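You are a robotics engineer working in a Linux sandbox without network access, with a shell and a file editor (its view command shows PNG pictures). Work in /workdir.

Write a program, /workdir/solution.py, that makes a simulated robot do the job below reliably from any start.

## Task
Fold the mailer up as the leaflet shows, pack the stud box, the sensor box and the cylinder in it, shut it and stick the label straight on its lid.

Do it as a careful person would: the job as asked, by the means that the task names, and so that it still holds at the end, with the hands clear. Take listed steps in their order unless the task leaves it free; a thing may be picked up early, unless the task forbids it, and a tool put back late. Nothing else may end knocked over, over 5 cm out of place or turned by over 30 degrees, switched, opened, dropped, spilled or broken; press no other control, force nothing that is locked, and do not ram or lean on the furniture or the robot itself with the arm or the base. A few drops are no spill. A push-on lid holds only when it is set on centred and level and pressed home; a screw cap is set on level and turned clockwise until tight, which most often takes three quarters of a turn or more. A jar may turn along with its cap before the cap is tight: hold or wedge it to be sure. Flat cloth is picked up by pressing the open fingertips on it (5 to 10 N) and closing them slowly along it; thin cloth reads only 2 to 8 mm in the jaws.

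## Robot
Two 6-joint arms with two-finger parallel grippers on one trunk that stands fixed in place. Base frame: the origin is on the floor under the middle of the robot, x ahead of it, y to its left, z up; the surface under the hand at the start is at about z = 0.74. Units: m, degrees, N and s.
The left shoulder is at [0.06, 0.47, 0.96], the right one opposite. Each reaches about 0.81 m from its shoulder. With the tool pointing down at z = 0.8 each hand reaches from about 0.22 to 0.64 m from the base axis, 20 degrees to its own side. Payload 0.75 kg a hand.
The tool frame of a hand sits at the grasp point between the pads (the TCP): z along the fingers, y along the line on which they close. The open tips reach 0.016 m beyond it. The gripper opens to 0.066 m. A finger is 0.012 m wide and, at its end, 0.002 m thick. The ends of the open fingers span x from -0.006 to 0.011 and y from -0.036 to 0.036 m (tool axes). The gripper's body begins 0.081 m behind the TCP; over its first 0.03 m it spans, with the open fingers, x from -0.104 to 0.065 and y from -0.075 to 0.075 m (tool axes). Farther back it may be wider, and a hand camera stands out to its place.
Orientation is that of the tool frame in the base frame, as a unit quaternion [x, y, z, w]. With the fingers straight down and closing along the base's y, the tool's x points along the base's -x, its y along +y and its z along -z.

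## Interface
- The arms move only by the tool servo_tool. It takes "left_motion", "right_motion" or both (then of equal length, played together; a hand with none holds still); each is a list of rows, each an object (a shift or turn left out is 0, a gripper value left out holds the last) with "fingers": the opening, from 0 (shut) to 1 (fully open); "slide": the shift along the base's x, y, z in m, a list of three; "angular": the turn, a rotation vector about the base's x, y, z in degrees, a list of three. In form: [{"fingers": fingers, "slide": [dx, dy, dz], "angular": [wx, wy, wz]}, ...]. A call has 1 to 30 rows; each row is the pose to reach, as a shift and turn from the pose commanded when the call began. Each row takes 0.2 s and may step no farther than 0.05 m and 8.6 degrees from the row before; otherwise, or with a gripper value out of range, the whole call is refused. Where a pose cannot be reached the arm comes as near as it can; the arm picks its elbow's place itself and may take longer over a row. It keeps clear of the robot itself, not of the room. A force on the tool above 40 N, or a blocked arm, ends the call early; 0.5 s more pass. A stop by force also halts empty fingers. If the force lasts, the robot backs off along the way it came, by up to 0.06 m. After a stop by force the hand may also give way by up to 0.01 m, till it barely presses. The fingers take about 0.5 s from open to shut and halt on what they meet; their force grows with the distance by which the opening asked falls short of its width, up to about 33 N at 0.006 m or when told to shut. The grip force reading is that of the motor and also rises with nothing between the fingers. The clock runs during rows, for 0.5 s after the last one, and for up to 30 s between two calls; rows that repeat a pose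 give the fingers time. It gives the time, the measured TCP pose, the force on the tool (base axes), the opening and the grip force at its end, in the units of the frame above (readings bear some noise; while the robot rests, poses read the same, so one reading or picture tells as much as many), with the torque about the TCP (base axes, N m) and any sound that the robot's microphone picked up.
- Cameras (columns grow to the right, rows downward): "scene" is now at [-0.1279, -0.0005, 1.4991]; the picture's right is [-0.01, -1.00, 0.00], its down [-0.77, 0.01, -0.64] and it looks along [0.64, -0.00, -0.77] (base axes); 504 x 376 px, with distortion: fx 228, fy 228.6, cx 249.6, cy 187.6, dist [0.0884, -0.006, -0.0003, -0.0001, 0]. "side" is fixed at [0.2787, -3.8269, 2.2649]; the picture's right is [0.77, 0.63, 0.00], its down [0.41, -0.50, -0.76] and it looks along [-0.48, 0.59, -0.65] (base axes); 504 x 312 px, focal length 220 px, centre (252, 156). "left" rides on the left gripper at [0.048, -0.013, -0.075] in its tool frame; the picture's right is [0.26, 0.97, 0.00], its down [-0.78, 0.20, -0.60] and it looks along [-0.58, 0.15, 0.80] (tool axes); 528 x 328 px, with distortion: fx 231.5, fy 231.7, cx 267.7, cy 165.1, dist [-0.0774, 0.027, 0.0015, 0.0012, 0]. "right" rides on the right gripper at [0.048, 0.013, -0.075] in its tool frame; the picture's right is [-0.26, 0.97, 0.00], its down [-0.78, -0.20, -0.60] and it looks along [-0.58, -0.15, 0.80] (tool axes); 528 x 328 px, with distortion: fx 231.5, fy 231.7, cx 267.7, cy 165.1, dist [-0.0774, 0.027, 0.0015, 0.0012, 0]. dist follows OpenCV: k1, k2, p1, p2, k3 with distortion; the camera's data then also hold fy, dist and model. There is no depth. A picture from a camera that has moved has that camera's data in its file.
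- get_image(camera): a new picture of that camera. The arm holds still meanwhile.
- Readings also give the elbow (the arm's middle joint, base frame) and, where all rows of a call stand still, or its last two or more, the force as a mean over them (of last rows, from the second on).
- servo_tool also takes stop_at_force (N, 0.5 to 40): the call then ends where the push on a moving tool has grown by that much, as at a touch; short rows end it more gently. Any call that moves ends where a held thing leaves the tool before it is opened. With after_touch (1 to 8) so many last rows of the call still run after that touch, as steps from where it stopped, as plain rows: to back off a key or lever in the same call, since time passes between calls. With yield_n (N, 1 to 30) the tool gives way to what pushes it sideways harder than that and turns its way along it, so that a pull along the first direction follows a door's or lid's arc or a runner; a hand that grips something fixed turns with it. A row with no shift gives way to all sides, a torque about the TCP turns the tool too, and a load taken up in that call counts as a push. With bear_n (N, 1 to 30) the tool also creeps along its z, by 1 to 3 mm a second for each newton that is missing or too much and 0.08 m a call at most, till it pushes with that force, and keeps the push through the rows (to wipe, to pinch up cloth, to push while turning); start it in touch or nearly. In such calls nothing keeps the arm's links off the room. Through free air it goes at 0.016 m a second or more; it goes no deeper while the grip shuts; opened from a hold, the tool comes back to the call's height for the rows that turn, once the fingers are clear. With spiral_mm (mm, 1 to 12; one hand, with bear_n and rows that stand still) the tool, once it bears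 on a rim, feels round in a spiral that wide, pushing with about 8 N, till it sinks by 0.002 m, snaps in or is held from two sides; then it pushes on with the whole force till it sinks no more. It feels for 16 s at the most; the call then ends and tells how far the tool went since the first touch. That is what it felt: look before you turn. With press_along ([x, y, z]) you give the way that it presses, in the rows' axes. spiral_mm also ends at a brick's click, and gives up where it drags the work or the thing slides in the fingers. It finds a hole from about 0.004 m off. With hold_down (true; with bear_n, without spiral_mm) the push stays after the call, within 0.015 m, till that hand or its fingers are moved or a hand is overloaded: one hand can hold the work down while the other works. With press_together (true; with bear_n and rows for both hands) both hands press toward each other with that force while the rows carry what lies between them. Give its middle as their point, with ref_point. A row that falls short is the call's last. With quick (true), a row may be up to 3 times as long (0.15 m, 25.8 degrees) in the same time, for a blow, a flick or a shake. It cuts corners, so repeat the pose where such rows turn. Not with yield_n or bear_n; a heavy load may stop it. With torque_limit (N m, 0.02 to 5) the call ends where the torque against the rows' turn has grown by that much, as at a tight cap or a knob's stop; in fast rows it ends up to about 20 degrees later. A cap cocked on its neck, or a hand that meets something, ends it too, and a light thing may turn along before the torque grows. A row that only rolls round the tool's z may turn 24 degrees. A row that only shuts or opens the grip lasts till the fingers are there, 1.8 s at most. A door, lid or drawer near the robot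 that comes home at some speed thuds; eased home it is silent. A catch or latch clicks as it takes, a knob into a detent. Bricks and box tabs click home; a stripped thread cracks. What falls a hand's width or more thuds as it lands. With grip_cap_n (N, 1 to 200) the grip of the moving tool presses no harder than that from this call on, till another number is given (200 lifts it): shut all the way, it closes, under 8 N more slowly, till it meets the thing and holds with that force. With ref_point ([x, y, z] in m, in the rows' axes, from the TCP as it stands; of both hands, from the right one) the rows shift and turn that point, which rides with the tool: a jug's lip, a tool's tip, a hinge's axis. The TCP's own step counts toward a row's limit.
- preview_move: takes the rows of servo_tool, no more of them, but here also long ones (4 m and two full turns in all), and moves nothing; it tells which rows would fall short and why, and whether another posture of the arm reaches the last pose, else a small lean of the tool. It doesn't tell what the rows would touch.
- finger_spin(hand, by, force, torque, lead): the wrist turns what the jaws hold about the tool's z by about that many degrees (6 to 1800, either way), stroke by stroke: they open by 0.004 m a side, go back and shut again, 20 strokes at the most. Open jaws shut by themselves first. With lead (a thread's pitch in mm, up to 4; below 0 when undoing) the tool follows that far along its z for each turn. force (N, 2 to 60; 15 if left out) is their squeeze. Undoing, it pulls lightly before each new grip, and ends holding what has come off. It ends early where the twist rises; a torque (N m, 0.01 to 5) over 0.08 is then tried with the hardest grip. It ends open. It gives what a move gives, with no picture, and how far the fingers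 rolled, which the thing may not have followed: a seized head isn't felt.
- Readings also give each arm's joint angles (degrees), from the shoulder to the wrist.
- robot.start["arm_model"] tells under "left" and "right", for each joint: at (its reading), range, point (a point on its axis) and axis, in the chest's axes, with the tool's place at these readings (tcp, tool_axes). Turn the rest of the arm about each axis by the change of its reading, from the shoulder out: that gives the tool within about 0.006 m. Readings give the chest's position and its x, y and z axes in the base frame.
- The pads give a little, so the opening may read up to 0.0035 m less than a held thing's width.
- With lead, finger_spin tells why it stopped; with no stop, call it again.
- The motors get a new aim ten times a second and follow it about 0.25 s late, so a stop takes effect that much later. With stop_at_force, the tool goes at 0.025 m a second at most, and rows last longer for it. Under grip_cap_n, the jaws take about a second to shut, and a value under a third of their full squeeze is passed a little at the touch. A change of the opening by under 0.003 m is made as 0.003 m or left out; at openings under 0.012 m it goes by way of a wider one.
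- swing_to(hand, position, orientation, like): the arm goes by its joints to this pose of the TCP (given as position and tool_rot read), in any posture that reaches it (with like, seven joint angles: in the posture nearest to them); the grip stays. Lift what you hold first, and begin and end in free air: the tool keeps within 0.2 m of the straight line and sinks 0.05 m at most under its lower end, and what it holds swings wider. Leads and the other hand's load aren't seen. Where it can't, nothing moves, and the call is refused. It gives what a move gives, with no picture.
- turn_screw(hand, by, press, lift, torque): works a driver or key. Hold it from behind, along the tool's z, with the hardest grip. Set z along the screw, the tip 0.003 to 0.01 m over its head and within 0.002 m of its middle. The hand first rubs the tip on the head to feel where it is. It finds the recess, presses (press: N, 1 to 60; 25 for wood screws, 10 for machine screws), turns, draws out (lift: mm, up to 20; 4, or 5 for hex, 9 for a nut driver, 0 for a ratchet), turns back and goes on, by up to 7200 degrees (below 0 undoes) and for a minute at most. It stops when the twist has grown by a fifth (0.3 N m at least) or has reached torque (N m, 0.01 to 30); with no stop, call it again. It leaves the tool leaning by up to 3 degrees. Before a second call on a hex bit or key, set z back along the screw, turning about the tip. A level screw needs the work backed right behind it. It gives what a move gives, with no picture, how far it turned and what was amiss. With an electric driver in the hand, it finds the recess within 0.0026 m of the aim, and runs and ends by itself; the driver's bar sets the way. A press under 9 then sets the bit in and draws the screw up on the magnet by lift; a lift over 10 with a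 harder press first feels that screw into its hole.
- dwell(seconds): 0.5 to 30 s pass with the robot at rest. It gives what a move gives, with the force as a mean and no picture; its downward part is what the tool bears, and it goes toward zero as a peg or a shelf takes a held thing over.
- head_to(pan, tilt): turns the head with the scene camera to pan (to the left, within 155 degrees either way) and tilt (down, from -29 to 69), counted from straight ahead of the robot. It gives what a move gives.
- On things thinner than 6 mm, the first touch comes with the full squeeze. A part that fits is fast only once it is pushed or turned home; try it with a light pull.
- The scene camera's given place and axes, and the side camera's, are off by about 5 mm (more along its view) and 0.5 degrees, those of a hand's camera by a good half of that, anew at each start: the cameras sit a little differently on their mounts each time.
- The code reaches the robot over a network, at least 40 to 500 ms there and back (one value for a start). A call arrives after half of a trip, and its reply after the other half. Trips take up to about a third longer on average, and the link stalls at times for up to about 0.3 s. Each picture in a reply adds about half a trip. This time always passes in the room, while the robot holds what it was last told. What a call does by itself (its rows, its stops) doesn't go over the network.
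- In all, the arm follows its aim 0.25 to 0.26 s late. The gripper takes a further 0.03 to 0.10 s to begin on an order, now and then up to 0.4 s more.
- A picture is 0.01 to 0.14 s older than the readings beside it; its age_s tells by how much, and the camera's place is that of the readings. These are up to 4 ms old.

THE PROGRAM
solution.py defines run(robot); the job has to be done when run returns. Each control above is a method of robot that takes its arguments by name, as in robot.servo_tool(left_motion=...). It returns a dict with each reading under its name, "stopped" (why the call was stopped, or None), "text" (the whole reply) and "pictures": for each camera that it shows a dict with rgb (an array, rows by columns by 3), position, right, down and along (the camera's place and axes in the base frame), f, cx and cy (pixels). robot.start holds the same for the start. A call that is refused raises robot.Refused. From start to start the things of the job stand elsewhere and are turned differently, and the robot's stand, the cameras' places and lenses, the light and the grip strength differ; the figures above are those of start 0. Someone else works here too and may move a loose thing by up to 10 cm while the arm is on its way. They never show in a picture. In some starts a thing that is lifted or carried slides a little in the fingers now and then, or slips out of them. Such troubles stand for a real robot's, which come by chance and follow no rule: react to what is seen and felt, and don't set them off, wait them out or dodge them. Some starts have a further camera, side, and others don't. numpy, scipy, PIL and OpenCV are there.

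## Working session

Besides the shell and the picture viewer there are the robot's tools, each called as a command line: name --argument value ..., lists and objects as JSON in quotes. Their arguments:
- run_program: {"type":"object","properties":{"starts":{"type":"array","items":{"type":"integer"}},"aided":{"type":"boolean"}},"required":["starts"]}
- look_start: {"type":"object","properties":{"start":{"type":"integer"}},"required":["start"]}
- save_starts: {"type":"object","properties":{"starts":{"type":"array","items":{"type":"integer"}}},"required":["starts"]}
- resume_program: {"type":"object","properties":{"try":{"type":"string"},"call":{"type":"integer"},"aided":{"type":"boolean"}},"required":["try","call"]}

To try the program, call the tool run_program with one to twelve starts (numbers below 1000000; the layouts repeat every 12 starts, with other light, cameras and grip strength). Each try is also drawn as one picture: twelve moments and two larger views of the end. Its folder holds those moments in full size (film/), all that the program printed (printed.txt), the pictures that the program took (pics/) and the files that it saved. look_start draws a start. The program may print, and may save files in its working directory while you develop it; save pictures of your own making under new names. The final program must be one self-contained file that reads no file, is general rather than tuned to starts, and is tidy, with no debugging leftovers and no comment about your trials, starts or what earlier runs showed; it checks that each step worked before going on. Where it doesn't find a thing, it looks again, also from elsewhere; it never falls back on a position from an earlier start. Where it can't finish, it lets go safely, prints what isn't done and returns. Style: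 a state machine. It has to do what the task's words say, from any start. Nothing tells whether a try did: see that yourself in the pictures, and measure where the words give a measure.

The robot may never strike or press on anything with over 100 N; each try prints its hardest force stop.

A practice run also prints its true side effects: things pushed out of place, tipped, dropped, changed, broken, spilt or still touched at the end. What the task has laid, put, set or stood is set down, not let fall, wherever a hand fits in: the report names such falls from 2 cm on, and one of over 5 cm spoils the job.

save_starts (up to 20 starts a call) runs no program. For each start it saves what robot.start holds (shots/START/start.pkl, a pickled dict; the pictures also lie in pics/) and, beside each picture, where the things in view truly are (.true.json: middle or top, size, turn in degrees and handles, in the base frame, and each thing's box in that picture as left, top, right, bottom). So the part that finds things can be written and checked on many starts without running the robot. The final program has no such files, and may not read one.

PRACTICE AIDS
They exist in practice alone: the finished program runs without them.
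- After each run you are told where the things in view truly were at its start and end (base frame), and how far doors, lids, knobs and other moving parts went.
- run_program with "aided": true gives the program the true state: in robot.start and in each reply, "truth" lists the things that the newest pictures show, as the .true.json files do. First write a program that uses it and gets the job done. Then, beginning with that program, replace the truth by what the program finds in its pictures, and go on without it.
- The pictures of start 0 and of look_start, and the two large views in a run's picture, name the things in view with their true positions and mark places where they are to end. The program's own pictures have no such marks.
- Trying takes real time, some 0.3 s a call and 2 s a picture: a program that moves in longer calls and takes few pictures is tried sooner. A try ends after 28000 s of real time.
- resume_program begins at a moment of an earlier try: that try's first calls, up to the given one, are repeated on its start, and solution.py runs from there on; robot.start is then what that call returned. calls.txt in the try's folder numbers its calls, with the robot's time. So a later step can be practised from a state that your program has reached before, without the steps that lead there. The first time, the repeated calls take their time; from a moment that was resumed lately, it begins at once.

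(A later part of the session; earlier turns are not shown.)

```bash
cd /workdir && cat dev/harness.py dev/clear.py dev/lib.py build.sh; for f in e5 e7 e8 e9 e10 e11; do echo "#### $f"; cat dev/$f.py; done
```

```text
# ================= development harness
import pickle, os, time
np.set_printoptions(precision=1, suppress=True, linewidth=200)
SHORT={'back wall':'B','front wall':'F','lid':'lid','outer wall':'o','wall top':'t','inner wall':'i','back ear':'be','front ear':'fe','lid wing':'w'}
MUTE=[]
class Spy:
    def __init__(s,robot,n=0): s.r=robot; s.start=robot.start; s.Refused=robot.Refused; s.n=n; s.truth=robot.start.get('truth'); s.log=[]
    def __getattr__(s,k):
        f=getattr(s.r,k)
        def g(**kw):
            s.n+=1; r=f(**kw); s.truth=r.get('truth',s.truth)
            if 'text' in r:
                for l in r['text'].split('\n'):
                    if not l.startswith(('left_','right_','chest','head','time','taken','truth')) and 'allow a turn' not in l: print('   [%d] %s'%(s.n,l[:170]))
            return r
        return g
def true_place(spy):
    for t in spy.truth or []:
        if t['name']=='mailer': return Place(t['centre'][0],t['centre'][1],t['yaw']+90)
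def angles(spy):
    o={}
    for t in spy.truth or []:
        if 'now' in t:
            n=t['name'][7:]; p=''
            if n.startswith(('left','right')): p=n[0].upper(); n=n.split(' ',1)[1]
            o[p+SHORT.get(n,n)]=t['now']
    return o
def tell(H,place,tag='',sides=SIDES):
    spy=H.robot; m=[t for t in spy.truth or [] if t['name']=='mailer']
    s=''
    if m: s='m(%.0f,%.0f,%.0f,a%.0f,t%.0f)'%(*place.local(m[0]['centre']),m[0]['yaw']+90-place.angle,m[0]['tilt'])
    print('%d %s'%(spy.n,tag),s,' '.join('%s=%.0f'%kv for kv in sorted(angles(spy).items()) if abs(kv[1])>=1.5 and kv[0] not in MUTE),'|',
          ' '.join('%s(%.0f,%.0f,%.0f)e(%.0f,%.0f,%.0f)f(%.0f,%.0f,%.0f)w%.0f'%(h[0],*place.local(H[h].tip()),*(H[h].miss()@place.R*1000),*(H[h].force@place.R),H[h].width*1000) for h in sides))
def save(name,H,**kw):
    pickle.dump(dict(n=H.robot.n,arms={h:vars(a) for h,a in H.arms.items()},kw={k:(('P',v.x,v.y,v.angle) if isinstance(v,Place) else v) for k,v in kw.items()}),open('ck_%s.pkl'%name,'wb'))
    print('checkpoint',name,'at call',H.robot.n)
def load(robot,path):
    d=pickle.load(open(path,'rb')); H=Hands.__new__(Hands); H.robot=Spy(robot,d['n']); H.arms={}; H.reply=robot.start; H.clicks=0
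    for h,v in d['arms'].items():
        a=Arm.__new__(Arm); a.load=np.zeros(3); vars(a).update(v); H.arms[h]=a
    return H,{k:(Place(*v[1:]) if isinstance(v,tuple) and v[0]=='P' else v) for k,v in d['kw'].items()}
def survey(H):
    H.swing({s:rest_pose(s) for s in SIDES},{s:FULL_OPENING for s in SIDES})
    for s in SIDES: H[s].rebase()
    place=find_blank(H.shoot('scene')); S=[]
    for s in SIDES:
        for p in survey_poses(s,place):
            H.swing({s:p}); H[s].rebase(); S.append((H.shoot(s),0))
        H.swing({s:rest_pose(s)}); H[s].rebase()
    out=calibrate(H.arms,S,[place],[place]); print(place,out,true_place(H.robot))
    return out[0][0]
class Thing:
    def __init__(s,place): s.place=place
def setup(robot,path,n=None):
    global H,M,L,R
    H,d=load(robot,'/workdir/runs/'+path+'.pkl'); M=Thing(d['P']); L,R=Hand(H,'left',M),Hand(H,'right',M); look()
    if n:
        H.robot.n=n
    return d
def look(): M.place=true_place(H.robot) or M.place
def T(tag,sides='lr'): tell(H,M.place,tag,[s for s in SIDES if s[0] in sides])
def ck(name): save(name,H,P=M.place)
def verbose(sides='lr'):
    """print the state after every call"""
    take=Hands.take
    def t(self,reply): take(self,reply); T('.',sides)
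    Hands.take=t
def both(*steps,opening=None,speed=100,**kw):
    H.move({h.side:[h.pose(*s) for s in steps] for h in (L,R)},speed*MM,None if opening is None else {s:opening*MM for s in SIDES},**kw)
def item(name):
    for t in H.robot.truth or []:
        if t['name']==name: return t
def sweep2(*steps,speed=60,n=2):
    plans={s:[] for s in SIDES}; W={s:[H[s].width] for s in SIDES}; first={s:H[s].goal for s in SIDES}
    for p,A,w in steps:
        rows={h.side:H.trace(h.side,[h.pose(p,A)],speed*MM) for h in (L,R)}; k=max(n,*map(len,rows.values()))
        for s,r in rows.items():
            plans[s]+=[H[s].goal+(r[-1]-H[s].goal)*(i+1)/k for i in range(k)]; H[s].goal=r[-1]; W[s]+=list(np.linspace(W[s][-1],w*MM,k+1)[1:])
    for s in SIDES: H[s].goal=first[s]
    H.play(plans,{s:w[1:] for s,w in W.items()})
exec(open('/workdir/dev/lib.py').read())
def hand_parts(side,w):
    """convex parts as vertex lists, tool mm"""
    def bx(x,y,z): return np.array([[a,b,c] for a in x for b in y for c in z],float)
    P={}
    for s,n in((1,'f+'),(-1,'f-')):
        def sec(z,x,t): return [[a,s*(w/2+b),z] for a in x for b in(0,t)]
        P[n+'tip']=np.array(sec(16,(-1.8,8.4),1.5)+sec(0,(-7.5,11),7.5))
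        P[n]=np.array(sec(0,(-7.5,11),7.5)+sec(-20,(-16,16),15)+sec(-50,(-30,27),27)+sec(-77,(-30,20),27))
    cy=-13*SIGN[side]
    P['rail']=bx((-30,20),(-75,75),(-77,-102)); P['cam']=bx((20,64),(cy-17,cy+17),(-72,-100))
    P['d405']=bx((-30,-110),(-25,25),(-95,-140)); P['body']=bx((-30,30),(-32,32),(-102,-215))
    return P
from scipy.spatial import ConvexHull
_c={}
def hand_geo(side,w):
    k=(side,round(w))
    if k not in _c:
        G={}
        for n,V in hand_parts(side,w).items():
            h=ConvexHull(V); E={tuple(sorted((s[i],s[(i+1)%3]))) for s in h.simplices for i in range(3)}
            pts=np.vstack([np.linspace(V[a],V[b],int(np.linalg.norm(V[a]-V[b])/5)+2) for a,b in E])
            G[n]=(pts,h.equations,[(V[a],V[b]) for a,b in E])
        _c[k]=G
    return _c[k]
def hand_local(place,side,pose,w):
    p,R=pose; t=place.local(p); R=place.R.T@R
    return {n:(pts@R.T+t,np.c_[eq[:,:3]@R.T,eq[:,3]-(eq[:,:3]@R.T)@t],[(R@a+t,R@b+t) for a,b in E]) for n,(pts,eq,E) in hand_geo(side,w).items()}
def box_local(folds):
    G={}
    for n,(R,t) in panel_frames(folds).items():
        o=np.array(PANELS[n][3],float); V=np.vstack([np.c_[o,o[:,0]*0+z] for z in(0,3)])@R.T+t; m=(V[:len(o)]+V[len(o):])/2
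        E=list(zip(m,np.roll(m,1,0)))
        G[n]=(np.vstack([np.linspace(a,b,int(np.linalg.norm(a-b)/4)+2) for a,b in E]),ConvexHull(V).equations,E)
    return G
def gap(a,b):
    f=lambda p,eq:(p@eq[:,:3].T+eq[:,3]).max(1).min()
    return min(f(a[0],b[1]),f(b[0],a[1]))
ARMS={s:Arm(start(2),s) for s in SIDES}
def check(tag,place,folds,hands,show=8,draw=None,skip=()):
    """hands: {side:(pose,width mm)}"""
    B=box_local(folds); G={s:hand_local(place,s,p,w) for s,(p,w) in hands.items()}; out=[]
    for s,g in G.items():
        a=ARMS[s]; q,ok=a.solve(*hands[s][0],a.natural(*hands[s][0]))
        out.append('%s%s q=%s'%(s[0].upper(),'' if ok else ' UNREACH',np.round(np.degrees(q)).astype(int).tolist()))
        for n,part in g.items():
            W=place.world(part[0]); d=np.maximum(W[:,0]-.14,W[:,2]-.9).min()*1000
            if d<25: out.append('%s/DECK %.0f'%(n,d))
            if 'tip' not in n and part[0][:,2].min()<22 and n[0]!='f' or part[0][:,2].min()<-1: out.append('%s/table %.0f'%(n,part[0][:,2].min()))
            for m,pan in B.items():
                d=gap(part,pan)
                if d<show and not (n[0]=='f' and any((s[0]+':'+m).startswith(k) for k in skip)): out.append('%s/%s %.0f'%(n,m.replace('left ','L').replace('right ','R'),d))
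    if len(G)==2:
        d=min((gap(a,b),n,m) for n,a in G['left'].items() for m,b in G['right'].items()); out.append('HANDS %.0f %s-%s'%d)
    print(tag,'|',', '.join(out))
    if draw is not None:
        im=np.full((330,1260,3),255,np.uint8)
        for k,(f,o) in enumerate(((lambda p:(-p[1],-p[0]),(240,190)),(lambda p:(-p[1],-p[2]),(700,310)),(lambda p:(p[0],-p[2]),(1080,310)))):
            for g,c in [(B,(0,110,190))]+[(g,(200,0,0) if s=='left' else (0,150,0)) for s,g in G.items()]:
                for part in g.values():
                    for a,b in part[2]: cv2.line(im,tuple((np.array(f(a))*.8+o).astype(int)),tuple((np.array(f(b))*.8+o).astype(int)),c,1)
        cv2.putText(im,tag,(5,15),0,.5,(0,0,0)); draw.append(im)
def margin(place,folds,hands,skip=()):
    """smallest clearance (mm) and what it is"""
    B=box_local(folds); G={s:hand_local(place,s,p,w) for s,(p,w) in hands.items()}; out=[]
    for s,g in G.items():
        a=ARMS[s]; q,ok=a.solve(*hands[s][0],a.natural(*hands[s][0])); d=np.degrees(q)
        if not ok: return (-50,s+' unreach')
        out+=[(abs(d[4])-5,s+' pitch'),(d[2]-20,s+' elbow'),((172-abs(d[5]))*2,s+' roll')]
        for n,part in g.items():
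            W=place.world(part[0]); out.append((np.maximum(W[:,0]-.155,W[:,2]-.92).min()*1000,s+n+'/deck'))
            if n[0]!='f': out.append((part[0][:,2].min()-15,s+n+'/table'))
            lo,hi=part[0].min(0)-30,part[0].max(0)+30
            for m,pan in B.items():
                if n[0]=='f' and any((s[0]+':'+m).startswith(k) for k in skip): continue
                if (pan[0].min(0)<hi).all() and (pan[0].max(0)>lo).all(): out.append((gap(part,pan),s+n+'/'+m))
    if len(G)==2:
        for n,a in G['left'].items():
            for m,b in G['right'].items():
                if (a[0].min(0)-45<b[0].max(0)).all() and (a[0].max(0)+45>b[0].min(0)).all(): out.append((gap(a,b)-8,'HANDS '+n+'-'+m))
    return min(out)
def search(f,x0,step,n=150,seed=0):
    rng=np.random.default_rng(seed); x=np.array(x0,float); best=f(x)
    for i in range(n):
        y=np.round(x+rng.normal(size=len(x))*step*(rng.random(len(x))<.5)*(1 if i<n/2 else .5)); v=f(y)
        if v[0]>best[0]: x,best=y,v
    return x,best
import glob,pickle,json,sys
for f in sorted(glob.glob('/workdir/src/*.py')): exec(compile(open(f).read(),f,'exec'))
np.set_printoptions(precision=1, suppress=True, linewidth=200)
def start(n): return pickle.load(open('/workdir/shots/%d/start.pkl'%n,'rb'))
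def truth(n,cam='scene'):
    d=json.load(open('/workdir/shots/%d/pics/000_%s.true.json'%(n,cam)))
    return {t['name']:t for t in [v for v in d.values() if isinstance(v,list)][0]}
#!/bin/bash
cd /workdir; cat src/*.py dev/harness.py "$1" > solution.py && python3 -c "import ast;ast.parse(open('solution.py').read())"
#### e5
def run(robot):
    H,d=load(robot,'/workdir/runs/018_start2/ck_dragged.pkl'); F=Folder(H,d['P'])
    A0=attitude(90,-12,-22); F.go('right',([-15,50,30],A0),fingers=.0); F.hold('right',-15,50,A0,.0); look(F)
    out=unit([163,58]); A=rot('z',30)@attitude(-90,9,12); edge=np.array([218.5,101])
    F.swing('left',np.r_[edge,50],A,.066,pad(A,out,.066))
    at=F.catch_edge('left',edge,out,A); T(F,'caught')
    def grasp(b,l,steep=65,tilt=0,x=203,y=86,lift=0):
        f={'back':b,'lid':l}; A=panel_frames(f)['lid'][0]@rot('z',-steep)@rot('x',tilt)@pointing([0,-1,0],[-1,0,0])
        return on_panel('lid',f,x,y,lift),A
    def arc(r,a): return (polar([119.5,95,1.5],[1,0],r,a),rot('y',-.2*a)@A)
    F.go('left',*[arc(82+max(b-30,0)*.15,b) for b in range(0,76,5)],at=at,speed=.08); T(F,'lifted',['left'])
    F.go('left',arc(130,75),at=at); T(F,'off',[]); look(F)
    if angles(H.robot)['lid']<15: return
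    F.go('left',grasp(0,27,35,30,235,165,70),fingers=.066)
    F.go('left',grasp(0,27,35,30,230,150,10),grasp(0,27,35,30,205,105,10)); T(F,'fork',['left'])
    F.go('left',grasp(8,52,45,15,205,100,25),grasp(15,62,65,lift=15)); T(F,'in',['left']); H.grip('left',0); T(F,'pinch')
    save('pinched',H,P=F.place)
    if H['left'].width<.001: return
    for b,l in ((40,40),(70,5),(100,-32),(125,-62),(145,-80),(165,-95),(130,-72),(95,-45)):
        if b==145:
            F.let_go('right',15); F.go('right',([-30,-90,70],A0)); T(F,'holder off')
        F.go('left',grasp(b,l),speed=.08); T(F,'crank %d %d'%(b,l))
    H.grip('left',.05); F.go('left',grasp(95,-45,x=220,y=170)); T(F,'free',[]); H.shoot('scene')
    save('back',H,P=F.place)
#### e7
def run(robot):
    H,d=load(robot,'/workdir/runs/027_start2/ck_pinched.pkl'); F=Folder(H,d['P']); A0=attitude(90,-12,-22)
    def pin(phi,r,psi,steep=65):
        return polar([56.5,86,1.5],[1,0],r,phi),rot('y',-psi)@rot('z',-steep)@pointing([0,-1,0],[-1,0,0])
    def grasp(b,l,twist=0,x=204,y=86):
        return on_panel('lid',{'back':b,'lid':l},x,y),pin(0,0,b+l-twist)[1]
    for a in ((62,148,72),(66,155,55),(70,155,45),(74,151,40),(82,140,42)):
        F.go('left',pin(*a),speed=.08); T(F,'pin %d %d %d'%a,['left'])
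    if angles(H.robot)['lid']>0: return
    for b,l,t in ((110,-60,10),(130,-72,5),(150,-85,0),(168,-97,0),(130,-75,0),(95,-50,0)):
        if b==150:
            F.let_go('right',15); F.go('right',([-30,-90,70],A0)); T(F,'holder off')
        F.go('left',grasp(b,l,t),speed=.08); T(F,'crank %d %d'%(b,l))
    H.grip('left',.05); F.go('left',grasp(95,-50,x=220,y=170)); T(F,'free',[]); H.shoot('scene')
    save('back',H,P=F.place)
#### e8
def run(robot):
    H,d=load(robot,'/workdir/runs/027_start2/ck_pinched.pkl'); F=Folder(H,d['P']); A0=attitude(90,-12,-22); Z=np.zeros(3)
    def pin(phi,r,psi,steep=65):
        return polar([56.5,86,1.5],[1,0],r,phi),rot('y',-psi)@rot('z',-steep)@pointing([0,-1,0],[-1,0,0])
    def grasp(b,l,twist=0,x=204,y=86):
        return on_panel('lid',{'back':b,'lid':l},x,y),pin(0,0,b+l-twist)[1]
    F.go('left',*[pin(*a) for a in ((62,148,72),(66,155,55),(70,155,45),(74,151,40),(82,140,42))],speed=.08); T(F,'pin',['left'])
    F.go('left',grasp(110,-60,10),grasp(128,-68,5),grasp(138,-72,0),speed=.08); T(F,'crank')
    F.let_go('right',15); F.go('right',([-30,-110,70],A0)); T(F,'holder off'); look(F)
    for t in (0,30,60,120):
        F.go('left',grasp(138,-72),speed=.08)
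        F.go('left',grasp(148,-78),speed=.08,load=np.array([0,0,-10.]))
        for k in range(t//30): H.take(H.robot.dwell(seconds=30))
        T(F,'peak %d'%t,['left']); print(time.time()%10000)
        F.go('left',grasp(138,-72),speed=.08,load=Z); 
        F.go('left',grasp(120,-60),grasp(100,-48),speed=.08); H.grip('left',.04); F.go('left',grasp(92,-44)); T(F,'free',['left']); look(F)
        a=angles(H.robot)
        if 'B' in a and 'lid' in a: F.go('left',grasp(a['B'],a['lid']))
        H.grip('left',0)
#### e9
def run(robot):
    H,d=load(robot,'/workdir/runs/032_start2/ck_over.pkl'); F=Folder(H,d['P']); AH=attitude(66,4,-35); Z=np.zeros(3)
    H.press('right',F.place.R@[-4,0,-14]); look(F)
    y=-52; A=attitude(-96,-11,12); out=np.array([-1.,0]); w=.042; at=pad(A,out,w); C=[-56.5,y,1.5]
    F.catch_edge('left',[-119.5,y],out,A,w); T(F,'caught')
    bs=range(5,66,5)
    F.go('left',*[(polar(C,out,61,b),A) for b in bs],at=at,load=[polar(Z,out,-4-b*.02,b)+polar(Z,out,4+b*.02,b+90) for b in bs],speed=.08); T(F,'lifted')
    F.go('left',(polar(C,out,62,45),A),(polar(C,out,72,30),A),at=at,load=[Z,Z,Z]); T(F,'off',[]); look(F)
    def AP(b): return attitude(np.interp(b,[20,100],[-90,-70]),np.interp(b,[20,100],[-11,-32]),np.interp(b,[20,100],[12,15]))
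    def need(b): return polar(Z,out,(.0097*(b-max(0,.55*(b-14))))/.055,b+90)
    at=pad(A,out,.018)
    F.go('left',(polar(C,out,70,10),AP(20)),fingers=.018,at=at); 
    F.go('left',(polar(C,out,55,13),AP(20)),at=at); T(F,'under')
    for bs in ((20,30,40,50),(60,70,80),(90,100),(110,122)):
        F.go('left',*[(polar(C,out,55,b),AP(b)) for b in bs],speed=.08,at=at,load=[need(b) for b in bs]); T(F,'push %d'%bs[-1])
    H.shoot('scene')
    F.let_go('right',15); F.go('right',([9,-150,70],AH)); T(F,'holder off'); look(F)
    for bs in ((135,145),(155,),(165,)):
        F.go('left',*[(polar(C,out,55,b),AP(b)) for b in bs],speed=.08,at=at,load=[need(b) for b in bs]); T(F,'push %d'%bs[-1],['left'])
    H.shoot('scene')
    F.go('left',*[(polar(C,out,r,b),AP(b)) for r,b in ((55,150),(55,120),(58,90),(62,60),(85,60))],at=at,load=[Z,Z]); T(F,'free',[])
    save('front',H,P=F.place)
#### e10
def run(robot):
    H,d=load(robot,'/workdir/runs/032_start2/ck_over.pkl'); F=Folder(H,d['P']); a=H['right']
    H.press('right',F.place.R@[-5,0,-15]); look(F); T(F,'held'); out=np.array([-1.,0]); Z=np.zeros(3)
    for y,lean,down,push in ((-55,-11,4,6),(-50,-11,4,4),(-58,-11,4,2),(-52,-11,2,4),(-56,-11,6,6),(-53,-11,0,3)):
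        A=attitude(-96,lean,12); w=.042; at=pad(A,out,w); C=[-56.5,y,1.5]
        F.catch_edge('left',[-119.5,y],out,A,w,down,push); T(F,'caught %d %d z%.1f'%(down,push,F.place.local(H['left'].tip(at))[2]),['left'])
        bs=(3,6,9,12,15)
        F.go('left',*[(polar(C,out,61,b),A) for b in bs],at=at,load=[-polar(Z,out,push,b)+[0,0,4] for b in bs],speed=.05); T(F,'lifted')
        F.go('left',(polar(C,out,61,1),A),at=at,speed=.05,load=-polar(Z,out,push,20))
        F.go('left',([-124,y,3],A),([-124,y,12],A),at=at,load=[Z,Z]); look(F)
#### e11
def run(robot):
    H,d=load(robot,'/workdir/runs/037_start2/ck_front.pkl'); F=Folder(H,d['P']); Z=np.zeros(3); look(F)
    F.go('left',([-90,-20,130],attitude(-90,-10,15)),([0,200,130],attitude(-90,0,20)),fingers=0)
    F.go('right',([0,-140,40],attitude(90,0,-15)))
    F.drag('right',Place(.37,.03,0),-130); look(F); print(F.place)
    AH=attitude(90,0,-28); F.go('right',([0,-72,30],AH),fingers=.044); F.hold('right',0,-72,AH,.044,10); look(F); T(F,'held')
    save('held',H,P=F.place)
    for end,s,w0,w1 in (('back',1,71,(78,84)),('front',-1,86,(76,82))):
        n='left %s ear'%end
        def pt(e,r=40,h=90):
            return on_panel(n,{end:np.interp(e,[-20,50,120],[w0,*w1]),n:e},s*h,95+r,-5),attitude(-90,np.interp(e,[0,60,150],[-12*(s<0),0,-8*s]),35)
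        F.go('left',(pt(-30,90)[0]+[0,0,20],pt(-30)[1]),pt(-35)); T(F,'at ear',['left'])
        for es in ((-20,0,20,40,60),(75,90,105,120),(130,140,152)):
            F.go('left',*[pt(e) for e in es],speed=.08); T(F,'ear %d'%es[-1],['left'])
        H.take(H.robot.dwell(seconds=3))
        F.go('left',*[pt(e) for e in (130,110,90,70)],(pt(65)[0]+[0,40,25],pt(65)[1])); T(F,'free',[])
    H.shoot('scene'); save('ears',H,P=F.place)
    look(F); out=np.array([0,1.]); A=attitude(0,0,11); w=.042; at=pad(A,out,w); C=[0,165,1.5]
    F.go('left',([0,230,50],A),at=at,fingers=w)
    F.catch_edge('left',[0,230],out,A,w); T(F,'caught',['left'])
    for bs in (range(5,31,5),range(35,71,5)):
        F.go('left',*[(polar(C,out,63,b),A) for b in bs],at=at,load=[polar(Z,out,-3,b)+polar(Z,out,3,b+90) for b in bs],speed=.08); T(F,'lifted',['left'])
    F.go('left',(polar(C,out,64,50),A),(polar(C,out,85,45),A),at=at,load=[Z,Z,Z]); T(F,'off',[]); look(F)
    save('lifted',H,P=F.place)
```

```bash
cd /workdir && for f in e15 e16 e17 e18 e19 e20 e21 e22 e23 e24 e25 e26 e27 e28 c7; do echo "#### $f"; cat dev/$f.py; done; echo '#### old fold'; cat old/src_ctx4/60_fold.py
```

```text
#### e15
def run(robot):
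    H,d=load(robot,'/workdir/runs/046_start2/ck_leftside.pkl'); F=Folder(H,d['P']); Z=np.zeros(3); look(F); A=attitude(0,0,0)
    def S(tag):
        a=angles(H.robot); o,t,i=[a.get(k,np.nan) for k in ('Lo','Lt','Li')]
        r=np.radians; y=98.2+63.1*np.cos(r(o))+6.8*np.cos(r(o+t))+64*np.cos(r(o+t+i)); z=1.5+63.1*np.sin(r(o))+6.8*np.sin(r(o+t))+64*np.sin(r(o+t+i))
        print(H.robot.n,tag,o,t,i,'tab %.2f %.2f'%(y,z),'tip',F.place.local(H['left'].tip()),H['left'].force,'w%.1f'%(H['left'].width*1000),H.reply['left_finger_force'])
    F.go('left',([0,95,80],A),fingers=.03); F.go('left',([0,95,26],A)); H.settle('left'); S('in')
    H.grip('left',0,rows=6,grip_cap_n=6); S('light')
    F.go('left',([0,95,18],A),speed=.02,load=np.array([0,0,-6.])); S('slide')
    F.go('left',([0,95,10],A),speed=.02,load=np.array([0,0,-10.])); S('slide')
    H.grip('left',0,grip_cap_n=15); S('firm')
    F.go('left',([0,95,7],A),speed=.02,load=np.array([0,0,-20.])); S('slide')
    F.go('left',([0,95,12],A),speed=.02,load=Z); S('unload')
    H.grip('left',.03,grip_cap_n=200); S('open'); H.shoot('right')
    F.go('left',([0,95,25],A));
    F.go('left',([0,107,25],A),speed=.02,load=np.array([0,4.,0])); S('inner finger')
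    F.go('left',([0,107,10],A),speed=.02,load=np.array([0,4.,-4])); S('wipe')
    F.go('left',([0,95,10],A),speed=.02,load=Z); S('off'); H.shoot('right')
#### e16
def run(robot):
    setup(robot,'046_start2/ck_leftside'); A=attitude(0)
    L.go(([0,95,80],A),opening=30); L.go(([0,95,22],A)); L.settle(); L.grip(0,cap=6,rows=6); L.go(([0,95,8],A),speed=20,load=[0,0,-10]); T('locked')
    L.grip(30); L.relax(); 
    R.grip(30); R.hands.go('right',*[(lambda p,Q:(p-Q[:,2]*.09,Q))(*R.arm.pose())]); T('right off'); look()
    L.go(([0,95,36],A)); L.settle(); L.grip(0); T('holder'); ck('leftlocked')
    M.place=Place(.37,.12,0); L.go(([0,95,37],A),speed=60); L.go(([0,95,35],A),speed=30,load=[0,0,-6]); T('moved'); look()
    R.go(([0,200,110],attitude(-90,0,35)),opening=0)
    for end in ('back','front'):
        fold_ear(R,end,89,(89,89)); T('ear')
    look(); lift_inner_wall(R); T('lifted'); look(); ck('rlifted')
    roll_side_wall(R); T('rolled'); lock_side_wall(R); T('lock'); print(H.clicks)
    R.grip(30); R.relax(); R.go(([0,95,100],A)); T('end'); H.shoot('scene'); ck('box')
#### e17
def run(robot):
    setup(robot,'048_start2/ck_rlifted'); A=attitude(0,-15)
    roll_side_wall(R); T('rolled')
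    R.go(([0,82,34],A),opening=40,speed=60); T('a','r'); R.go(([0,82,17],A),speed=50); R.settle(); T('b','r')
    R.sweep(([0,95,17],A,0),speed=12); T('pinch','r'); R.grip(0,cap=8); T('cap','r'); R.go(([0,95,7],A),speed=20,load=[0,0,-12]); T('wipe','r')
    R.grip(30); R.relax(); T('open','r'); R.go(([0,95,80],A)); R.go(([0,94,80],A),opening=0); R.settle(); R.go(([0,94,66],A),speed=30); R.press([0,0,-15]); T('press','r'); R.let_go(30);  T('end'); H.shoot('scene'); ck('box')
#### e18
def run(robot):
    setup(robot,'048_start2/ck_leftlocked'); A=attitude(0)
    M.place=Place(.36,.10,0); L.go(([0,95,37],A),speed=60); L.go(([0,95,35],A),speed=30,load=[0,0,-3]); T('moved'); look()
    R.go(([0,200,110],attitude(-90,0,35)),opening=0)
    for end in ('back','front'):
        fold_ear(R,end,89,(89,89)); T('ear')
    look(); ck('rears'); verbose('r'); lift_side_wall(R); look(); ck('rlifted')
    roll_side_wall(R); lock_side_wall(R); print(H.clicks)
    R.grip(30); R.relax(); R.go(([0,95,100],attitude(0,-10))); H.shoot('scene'); ck('box')
#### e19
def run(robot):
    setup(robot,'051_start2/ck_rears'); foot=[0,98.2,1.5]
    for lx,ly,w,push,rad in ((-10,11,60,4,3),(0,11,60,4,3),(0,11,42,4,3),(-10,11,60,4,5),(0,15,42,4,5),(0,11,60,2,2)):
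        A=attitude(0,lx,ly); at=pad(A,OUTWARD,w); look()
        R.go(([0,236,25],A),at=at,opening=w); R.catch_edge([0,230],OUTWARD,A,w,push=push); p0=R.where(at)
        out=[]
        for angles_ in ((1.5,3),(5,7)):
            R.go(*[(polar(foot,OUTWARD,130,a),A) for a in angles_],at=at,speed=80,load=[polar(NO_LOAD,OUTWARD,-rad,a)+polar(NO_LOAD,OUTWARD,2,a+90) for a in angles_])
            a=angles(H.robot); out.append((R.where(at),[a.get(k) for k in ('Ro','Rt','Ri')],H['right'].force))
        print(lx,ly,w,push,rad,p0,*out)
        R.go(([0,240,20],A),at=at,load=NO_LOAD)
#### e20
def run(robot):
    setup(robot,'051_start2/ck_rears'); A=astride(0); MUTE.extend('B F Li Lo Lt Lfe Lbe Rbe Rfe lid Rw'.split())
    for k in range(3):
        lift_inner_wall(R); T('lift','r'); look(); a=angles(H.robot); a=a.get('Ri',0)+a.get('Rt',0)
        if a>25: break
    else: return
    ck('lifted'); verbose('r'); pinch_inner_wall(R,a)
    crease_side_wall(R); look(); ck('creased'); roll_side_wall(R); squeeze_side_wall(R); ck('squeezed')
    R.grip(0,cap=7); R.go(([0,95,7],A),speed=12,load=[0,0,-16])
    R.relax(); R.grip(30); R.go(([0,95,100],A)); ck('box')
#### e21
def run(robot):
    setup(robot,'057_start2/ck_box'); A=astride(0); MUTE.extend('B F Li Lo Lt Lfe Lbe Rbe Rfe lid Rw'.split())
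    verbose('r')
    R.go(([0,95,28],A)); R.settle(); R.grip(0,cap=6,rows=6); R.go(([0,95,8],A),speed=20,load=[0,0,-10])
    R.relax(); R.grip(30); R.go(([0,95,80],A)); print(H.clicks)
    R.go(([0,94,80],A),opening=0); R.settle(); R.go(([0,94,66],A),speed=30); R.press([0,0,-15]); R.let_go(30); print(H.clicks)
    H.shoot('scene'); H.shoot('right'); ck('box2')
#### e22
def run(robot):
    setup(robot,'058_start2/ck_box2'); MUTE.extend('B F Li Lo Lt Lfe Lbe Rbe Rfe Ri Ro Rt'.split())
    R.go(([0,200,130],astride(20)),opening=66)
    M.place=Place(.36,.07,0); L.go(([0,95,37],attitude(0)),speed=60); L.relax(); L.grip(30); L.go(([0,95,120],attitude(0))); T('moved'); H.shoot('scene'); look()
    for name,(x,y,yaw),w,Y,lean in (('stud box',(.233,.347,-79),50,-4,0),('sensor box',(.373,.316,-90),40,52,-13),('cylinder',(.52,.319,50),32,-56,13)):
        I=Hand(H,'left',Thing(Place(x,y,wrap(yaw+30,180)-30))); A=I.thing.place.R.T@attitude(I.thing.place.angle,10*(x<.26))
        L.go(([-10,100,110],attitude(0)),([-10,250,110],attitude(0))); I.swing([0,0,90],A,66); I.go(([0,0,35],A)); I.settle(); I.go(([0,0,6+3*(x<.26)],A),speed=50); I.grip(0,cap=15); T('grip '+name,'l'); print(H.reply['left_finger_force'])
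        I.go(([0,0,95],A)); A=attitude(0,0,lean)
        L.go(([-20,250,95],attitude(0)),([-10,Y,95],A),([4,Y,80],A),([4,Y,30],A)); L.settle(); L.go(([4,Y,9+w/2*np.sin(np.radians(abs(lean)))],A),speed=40); T('down','l')
        L.grip(w+7); L.go(([4,Y-.2*lean*0+85*np.tan(np.radians(lean)),95],A)); T('off','l'); H.shoot('left'); t=item(name); print(t and (M.place.local(t['centre']),t['yaw'],t['tilt']))
    L.go(([0,220,130],attitude(0))); H.shoot('scene'); look(); T('packed'); ck('packed')
    lid=angles(H.robot).get('lid',-50)
    L.swing(*flap_pose(lid,0,90),60); L.go(flap_pose(lid,0)); T('at flap','l'); L.grip(0); T('pinch','l')
    for fs in ((25,50),(75,100),(120,138)):
        L.go(*[flap_pose(lid,f) for f in fs]); T('flap %d'%fs[-1],'l')
    L.go(*[flap_pose(lid,f) for f in (110,75)]); L.grip(30); L.go(flap_pose(lid,75,90)); T('free','l'); H.shoot('scene'); T('free','l'); ck('flap')
#### e23
def run(robot):
    setup(robot,'062_start2/ck_flap'); MUTE.extend('B F Li Lo Lt Lfe Lbe Rbe Rfe Ri Ro Rt'.split()); lid=-50
    def wing(w,r=20,lean=None): return on_lid(lid,polar(WING_CREASE,OUTWARD,r,w),beside(90-w if lean is None else lean,12))
    L.go((flap_pose(lid,75,160)))
    H.swing({h.side:h.pose(*wing(20,130,65)) for h in (L,R)},{s:.06 for s in SIDES}); T('ready')
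    both(wing(10,70,65),wing(20,22,65)); T('astride')
    H.play({s:[H[s].goal]*5 for s in SIDES},{s:np.linspace(.05,0,5) for s in SIDES}); T('pinch')
    both(wing(40),wing(60),wing(82)); T('bent'); both(wing(60),wing(45)); both(wing(45),opening=40); both(wing(45,100)); T('free'); H.shoot('scene'); look(); ck('wings1')
    def side(y,n): return on_lid(lid,[180,y,n],beside(86,20))
    both(side(165,15),side(140,2),opening=56); T('beside')
    for y,n in((110,8),(85,12),(55,14)):
        both(side(y,n),speed=60); T('in %d'%y)
    H.shoot('scene')
    H.play({h.side:H.trace(h.side,[h.pose(*side(55,4))],.01) for h in (L,R)},{s:np.linspace(.05,0,6) for s in SIDES}); T('squeezed')
    both(side(55,12),opening=56,speed=30); T('open'); both(side(150,12)); T('free'); H.shoot('scene'); T('free'); ck('wings2')
#### e24
def run(robot):
    setup(robot,'063_start2/ck_wings1'); MUTE.extend('B F Li Lo Lt Lfe Lbe Rbe Rfe Ri Ro Rt'.split()); lid=-51
    def side(y,n): return on_lid(lid,[180,y,n],beside(88,20))
    def at(w,r=38):
        _,y,n=polar(WING_CREASE,OUTWARD,r,w); n=max(n+1,4); return (*side(y,(n-3)/2),n+3)
    both(side(165,15),side(140,10),opening=32); T('beside')
    for ws in((45,60,90),(110,130),(145,160)):
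        sweep2(*[at(w) for w in ws]); T('in %d'%ws[-1])
    sweep2((*side(48,3),0)); T('squeezed')
    sweep2(at(150),at(120),at(90),(*side(130,20),45),speed=100); T('free'); H.shoot('scene'); T('free'); ck('wings2')
#### e25
def run(robot):
    setup(robot,'064_start2/ck_wings2'); MUTE.extend('Li Lo Lt Lfe Lbe Rbe Rfe Ri Ro Rt'.split())
    R.shift([0,60,20]); R.swing([0,220,150],attitude(-60,0,25),0); L.shift([0,70,30])
    p,A,w=wedge(-54,72,12,90); L.swing(p,A,66); L.go(wedge(-54,72,12)[:2]); T('astride','l')
    for st in ([(-52,75,14),(-35,85,16),(-20,95,17),(0,108,17),(20,116,17),(35,116,17),(50,116,17)],[(60,116,17),(71,112,17)]):
        L.sweep(*[wedge(*s) for s in st],speed=100); T('lid %d'%st[-1][0],'l')
    R.go(([0,60,150],attitude(-90,0,25))); R.go((on_lid(70,[205,25,-1],DOWN)[0],attitude(-90,0,25)),speed=50); T('r on'); ck('tucked')
    p,A,w=wedge(71,112,17); L.grip(w+16); T('open'); L.go((p-A[:,2]*100+[-10,0,15],A)); T('l off')
    for l in (76,82,87,91):
        R.go((on_lid(l,[205,25,-1],DOWN)[0],attitude(-90,0,25)),speed=30); T('push %d'%l,'r')
    R.press([0,0,-10]); T('pressed','r'); R.let_go(60); T('off','r'); H.dwell(5); H.shoot('scene'); T('later','r'); ck('shut')
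#### e26
def run(robot):
    setup(robot,'066_start2/ck_shut'); 
    H.swing({s:rest_pose(s) for s in SIDES},{s:FULL_OPENING for s in SIDES}); H.shoot('scene')
    for t in H.robot.truth:
        if 'label' in t['name'] or 'leaf' in t['name']: print(t)
    F=Hand(H,'right',Thing(Place(.449,-.286,-9)))
    for p,A in (([-30,0,130],attitude(0,-5,0)),([-70,0,80],attitude(0,-60,0)),([-50,0,75],attitude(90,-75,0)),([60,-90,170],attitude(0,-35,0))):
        try: F.swing(p,A,66); H.shoot('right')
        except Trouble as e: print(e)
    for t in H.robot.truth:
        if 'label' in t['name'] or 'leaf' in t['name']: print(t)
#### e27
def lab(tag):
    t=item('label'); f=item('label feeder')
    print(H.robot.n,tag,t and {k:v for k,v in t.items() if k not in('name','box')},f and (f['centre'],f['yaw']),'w%.1f'%(H['right'].width*1000),H['right'].force)
def run(robot):
    setup(robot,'066_start2/ck_shut'); 
    H.swing({s:rest_pose(s) for s in SIDES},{s:FULL_OPENING for s in SIDES})
    Lb=Thing(Place(.449,-.286,-9)); F=Hand(H,'right',Lb); O=Hand(H,'left',Lb)
    O.swing([-60,200,110],attitude(-90,0,65),66)
    z=rot('z',70)@rot('y',22)@[1,0,0]; A=pointing(z,-np.cross(z,[0,0,1])); m=np.diag([1,-1,1]); A=m@A@m; tip=np.array([-26,34,75.])
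    F.swing(tip-70*A[:,2],A,30); F.go((tip-35*A[:,2],A)); F.settle(); F.go((tip,A),speed=50); H.shoot('right'); H.shoot('left'); lab('astride')
    F.grip(0,rows=5); H.shoot('right'); H.shoot('left'); lab('pinched'); ck('lpinch')
    for d in ([0,0,10],[0,0,30],[0,0,60],[0,0,100]):
        F.go((tip+d,A),speed=30); H.shoot('left'); lab('up %d'%d[2])
    H.shoot('right'); H.shoot('scene'); lab('end'); ck('lheld')
#### e28
def lab(tag):
    t=item('label')
    print(H.robot.n,tag,t and (M.place.local(t['centre']),t['yaw']+90-M.place.angle,t['tilt'],t['size'],t['foot_top_z']),R.where(),'w%.1f'%(H['right'].width*1000),H['right'].force)
def run(robot):
    setup(robot,'068_start2/ck_lheld'); M.place=Place(.362,.070,1.3); m=np.diag([1,-1,1])
    def A(p): z=rot('z',70)@rot('y',p)@[1,0,0]; return m@pointing(z,-np.cross(z,[0,0,1]))@m
    L.go(([0,0,160],attitude(-90,0,50)),([10,190,100],attitude(-90,0,60)))
    tip=np.array([-26,54,66.]); back=-A(0)[:,2]
    R.go((tip+[0,0,80],A(10))); R.go((tip+[0,0,45]-4*back,A(8))); R.settle(); H.shoot('left'); lab('over')
    for z,b,p in ((32,-4,8),(22,-2,10),(13,0,14),(5,0,24)):
        R.go((tip+[0,0,z]+b*back,A(p)),speed=25); H.shoot('left'); lab('z%d'%z)
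    ck('llaid'); AL=attitude(-90,0,20)
    L.go(([0,10,100],AL),([0,0,80],AL),opening=50); L.settle(); L.go(([0,0,68],AL),speed=30); L.press([0,0,-5]); lab('pinned')
    R.grip(6); lab('open'); R.go((tip+[0,0,5]+25*back,A(24)),speed=25); H.shoot('right'); lab('out'); R.go((tip+[0,0,25]+70*back,A(24))); H.shoot('right'); lab('away')
    L.let_go(50); H.shoot('left'); H.shoot('scene'); lab('free'); T('end'); ck('lfree')
#### c7
exec(open('/workdir/dev/clear.py').read())
def clear(side,pose,w,lab):
    a=ARMS[side]; q,ok=a.solve(*pose,a.natural(*pose))
    if not ok or abs(np.degrees(q[4]))<10: return False
    for n,part in hand_local(lab,side,pose,w).items():
        P=part[0]; W=lab.world(P)
        if np.maximum(W[:,0]-.165,W[:,2]-.925).min()<0 or P[:,2].min()<10: return False
        if np.max([np.abs(P[:,0]-44.7)-59,np.abs(P[:,1])-60,P[:,2]-75],0).min()<2: return False
    return True
for n in range(12):
    t=truth(n); l=t['label']; lab=Place(*l['centre'][:2],l['yaw']+90); out=[]
    for side in SIDES:
        for az in (-90,-60,-30,0,30,60,90):
            ps=[]
            for pitch in (20,30,45):
                z=rot('z',az)@rot('y',pitch)@[1,0,0]; tip=[-26,-np.clip(az,-40,40)*.9,75]
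                if any(clear(side,lab.pose(tip,pointing(z,s*np.cross(z,[0,0,1]))),24,lab) for s in(1,-1)): ps.append(str(pitch//10))
            if ps: out.append('%s%d:%s'%(side[0],az,''.join(ps)))
    print(n,lab,' '.join(out))
#### old fold


# ---------------------------------------------------------------- folding

def pad(axes, toward, opening):
    """The tip of the pad, in the tool frame, of the finger that lies toward a local direction."""
    return TIP + [0, np.sign(axes[:, 1] @ np.r_[toward, 0][:3]) * opening / 2, 0]


class Folder:
    def __init__(self, hands, place):
        self.hands, self.place, self.folds = hands, place, {}

    def go(self, side, *steps, at=TIP, load=None, **options):
        """Moves through (local point, local tool axes) steps and gives the local point reached."""
        self.hands.go(side, *[self.place.pose(point, axes, at) for point, axes in steps],
                      load=None if load is None else load @ self.place.R.T, **options)
        return self.place.local(self.hands[side].tip(at))

    def swing(self, side, point, axes, opening, at=TIP):
        self.hands.swing({side: self.place.pose(point, axes, at)}, {side: opening})

    def hold(self, side, x, y, axes, opening, force=10.0):
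        """Pins the card to the bench with the fingertips."""
        self.go(side, ([x, y, 12], axes), fingers=opening)
        self.hands.settle(side)
        self.go(side, ([x, y, CARD + 1], axes), speed=0.03)
        self.hands.press(side, np.array([0, 0, -force]))

    def let_go(self, side, height):
        arm = self.hands[side]
        p, R = arm.pose()
        self.hands.play({side: [arm.q.copy()]}, load=np.zeros(3))
        self.hands.go(side, (p + [0, 0, 8 * MM], R), (p + [0, 0, height * MM], R))

    def catch_edge(self, side, edge, outward, axes, opening, down=4, push=4):
        """Sets a fingertip on the bench beside an edge of the card and slides it against that edge."""
        edge, out, at = np.r_[edge, 0], np.r_[outward, 0], pad(axes, outward, opening)
        self.go(side, (edge + 5 * out + [0, 0, 8], axes), at=at, fingers=opening)
        self.hands.settle(side)
        self.go(side, (edge + 5 * out, axes), at=at, speed=0.02, load=[[0, 0, 0], [0, 0, -down]])
        self.go(side, (edge - 2 * out, axes), at=at, speed=0.012, load=-push * out - [0, 0, down])

    def drag(self, side, goal, y):
        """Slides the mailer to another place, with the open fingertips on a flat side wall."""
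        start, axes = self.place, attitude(-90 * SIGN[side], 0, 15 * SIGN[side])
        self.go(side, ([0, y, 30], axes), fingers=0.064)
        self.hold(side, 0, y, axes, 0.064, 10)
        way = np.array([goal.x - start.x, goal.y - start.y, 1.2 * (goal.angle - start.angle)])
        way[:2] += 3 * MM * unit(way[:2])
        self.hands.go(side, *[start.shifted(*way * f).pose([0, y, CARD + 1], axes) for f in np.linspace(0, 1, 6)],
                      speed=0.06)
        self.let_go(side, 40)
```

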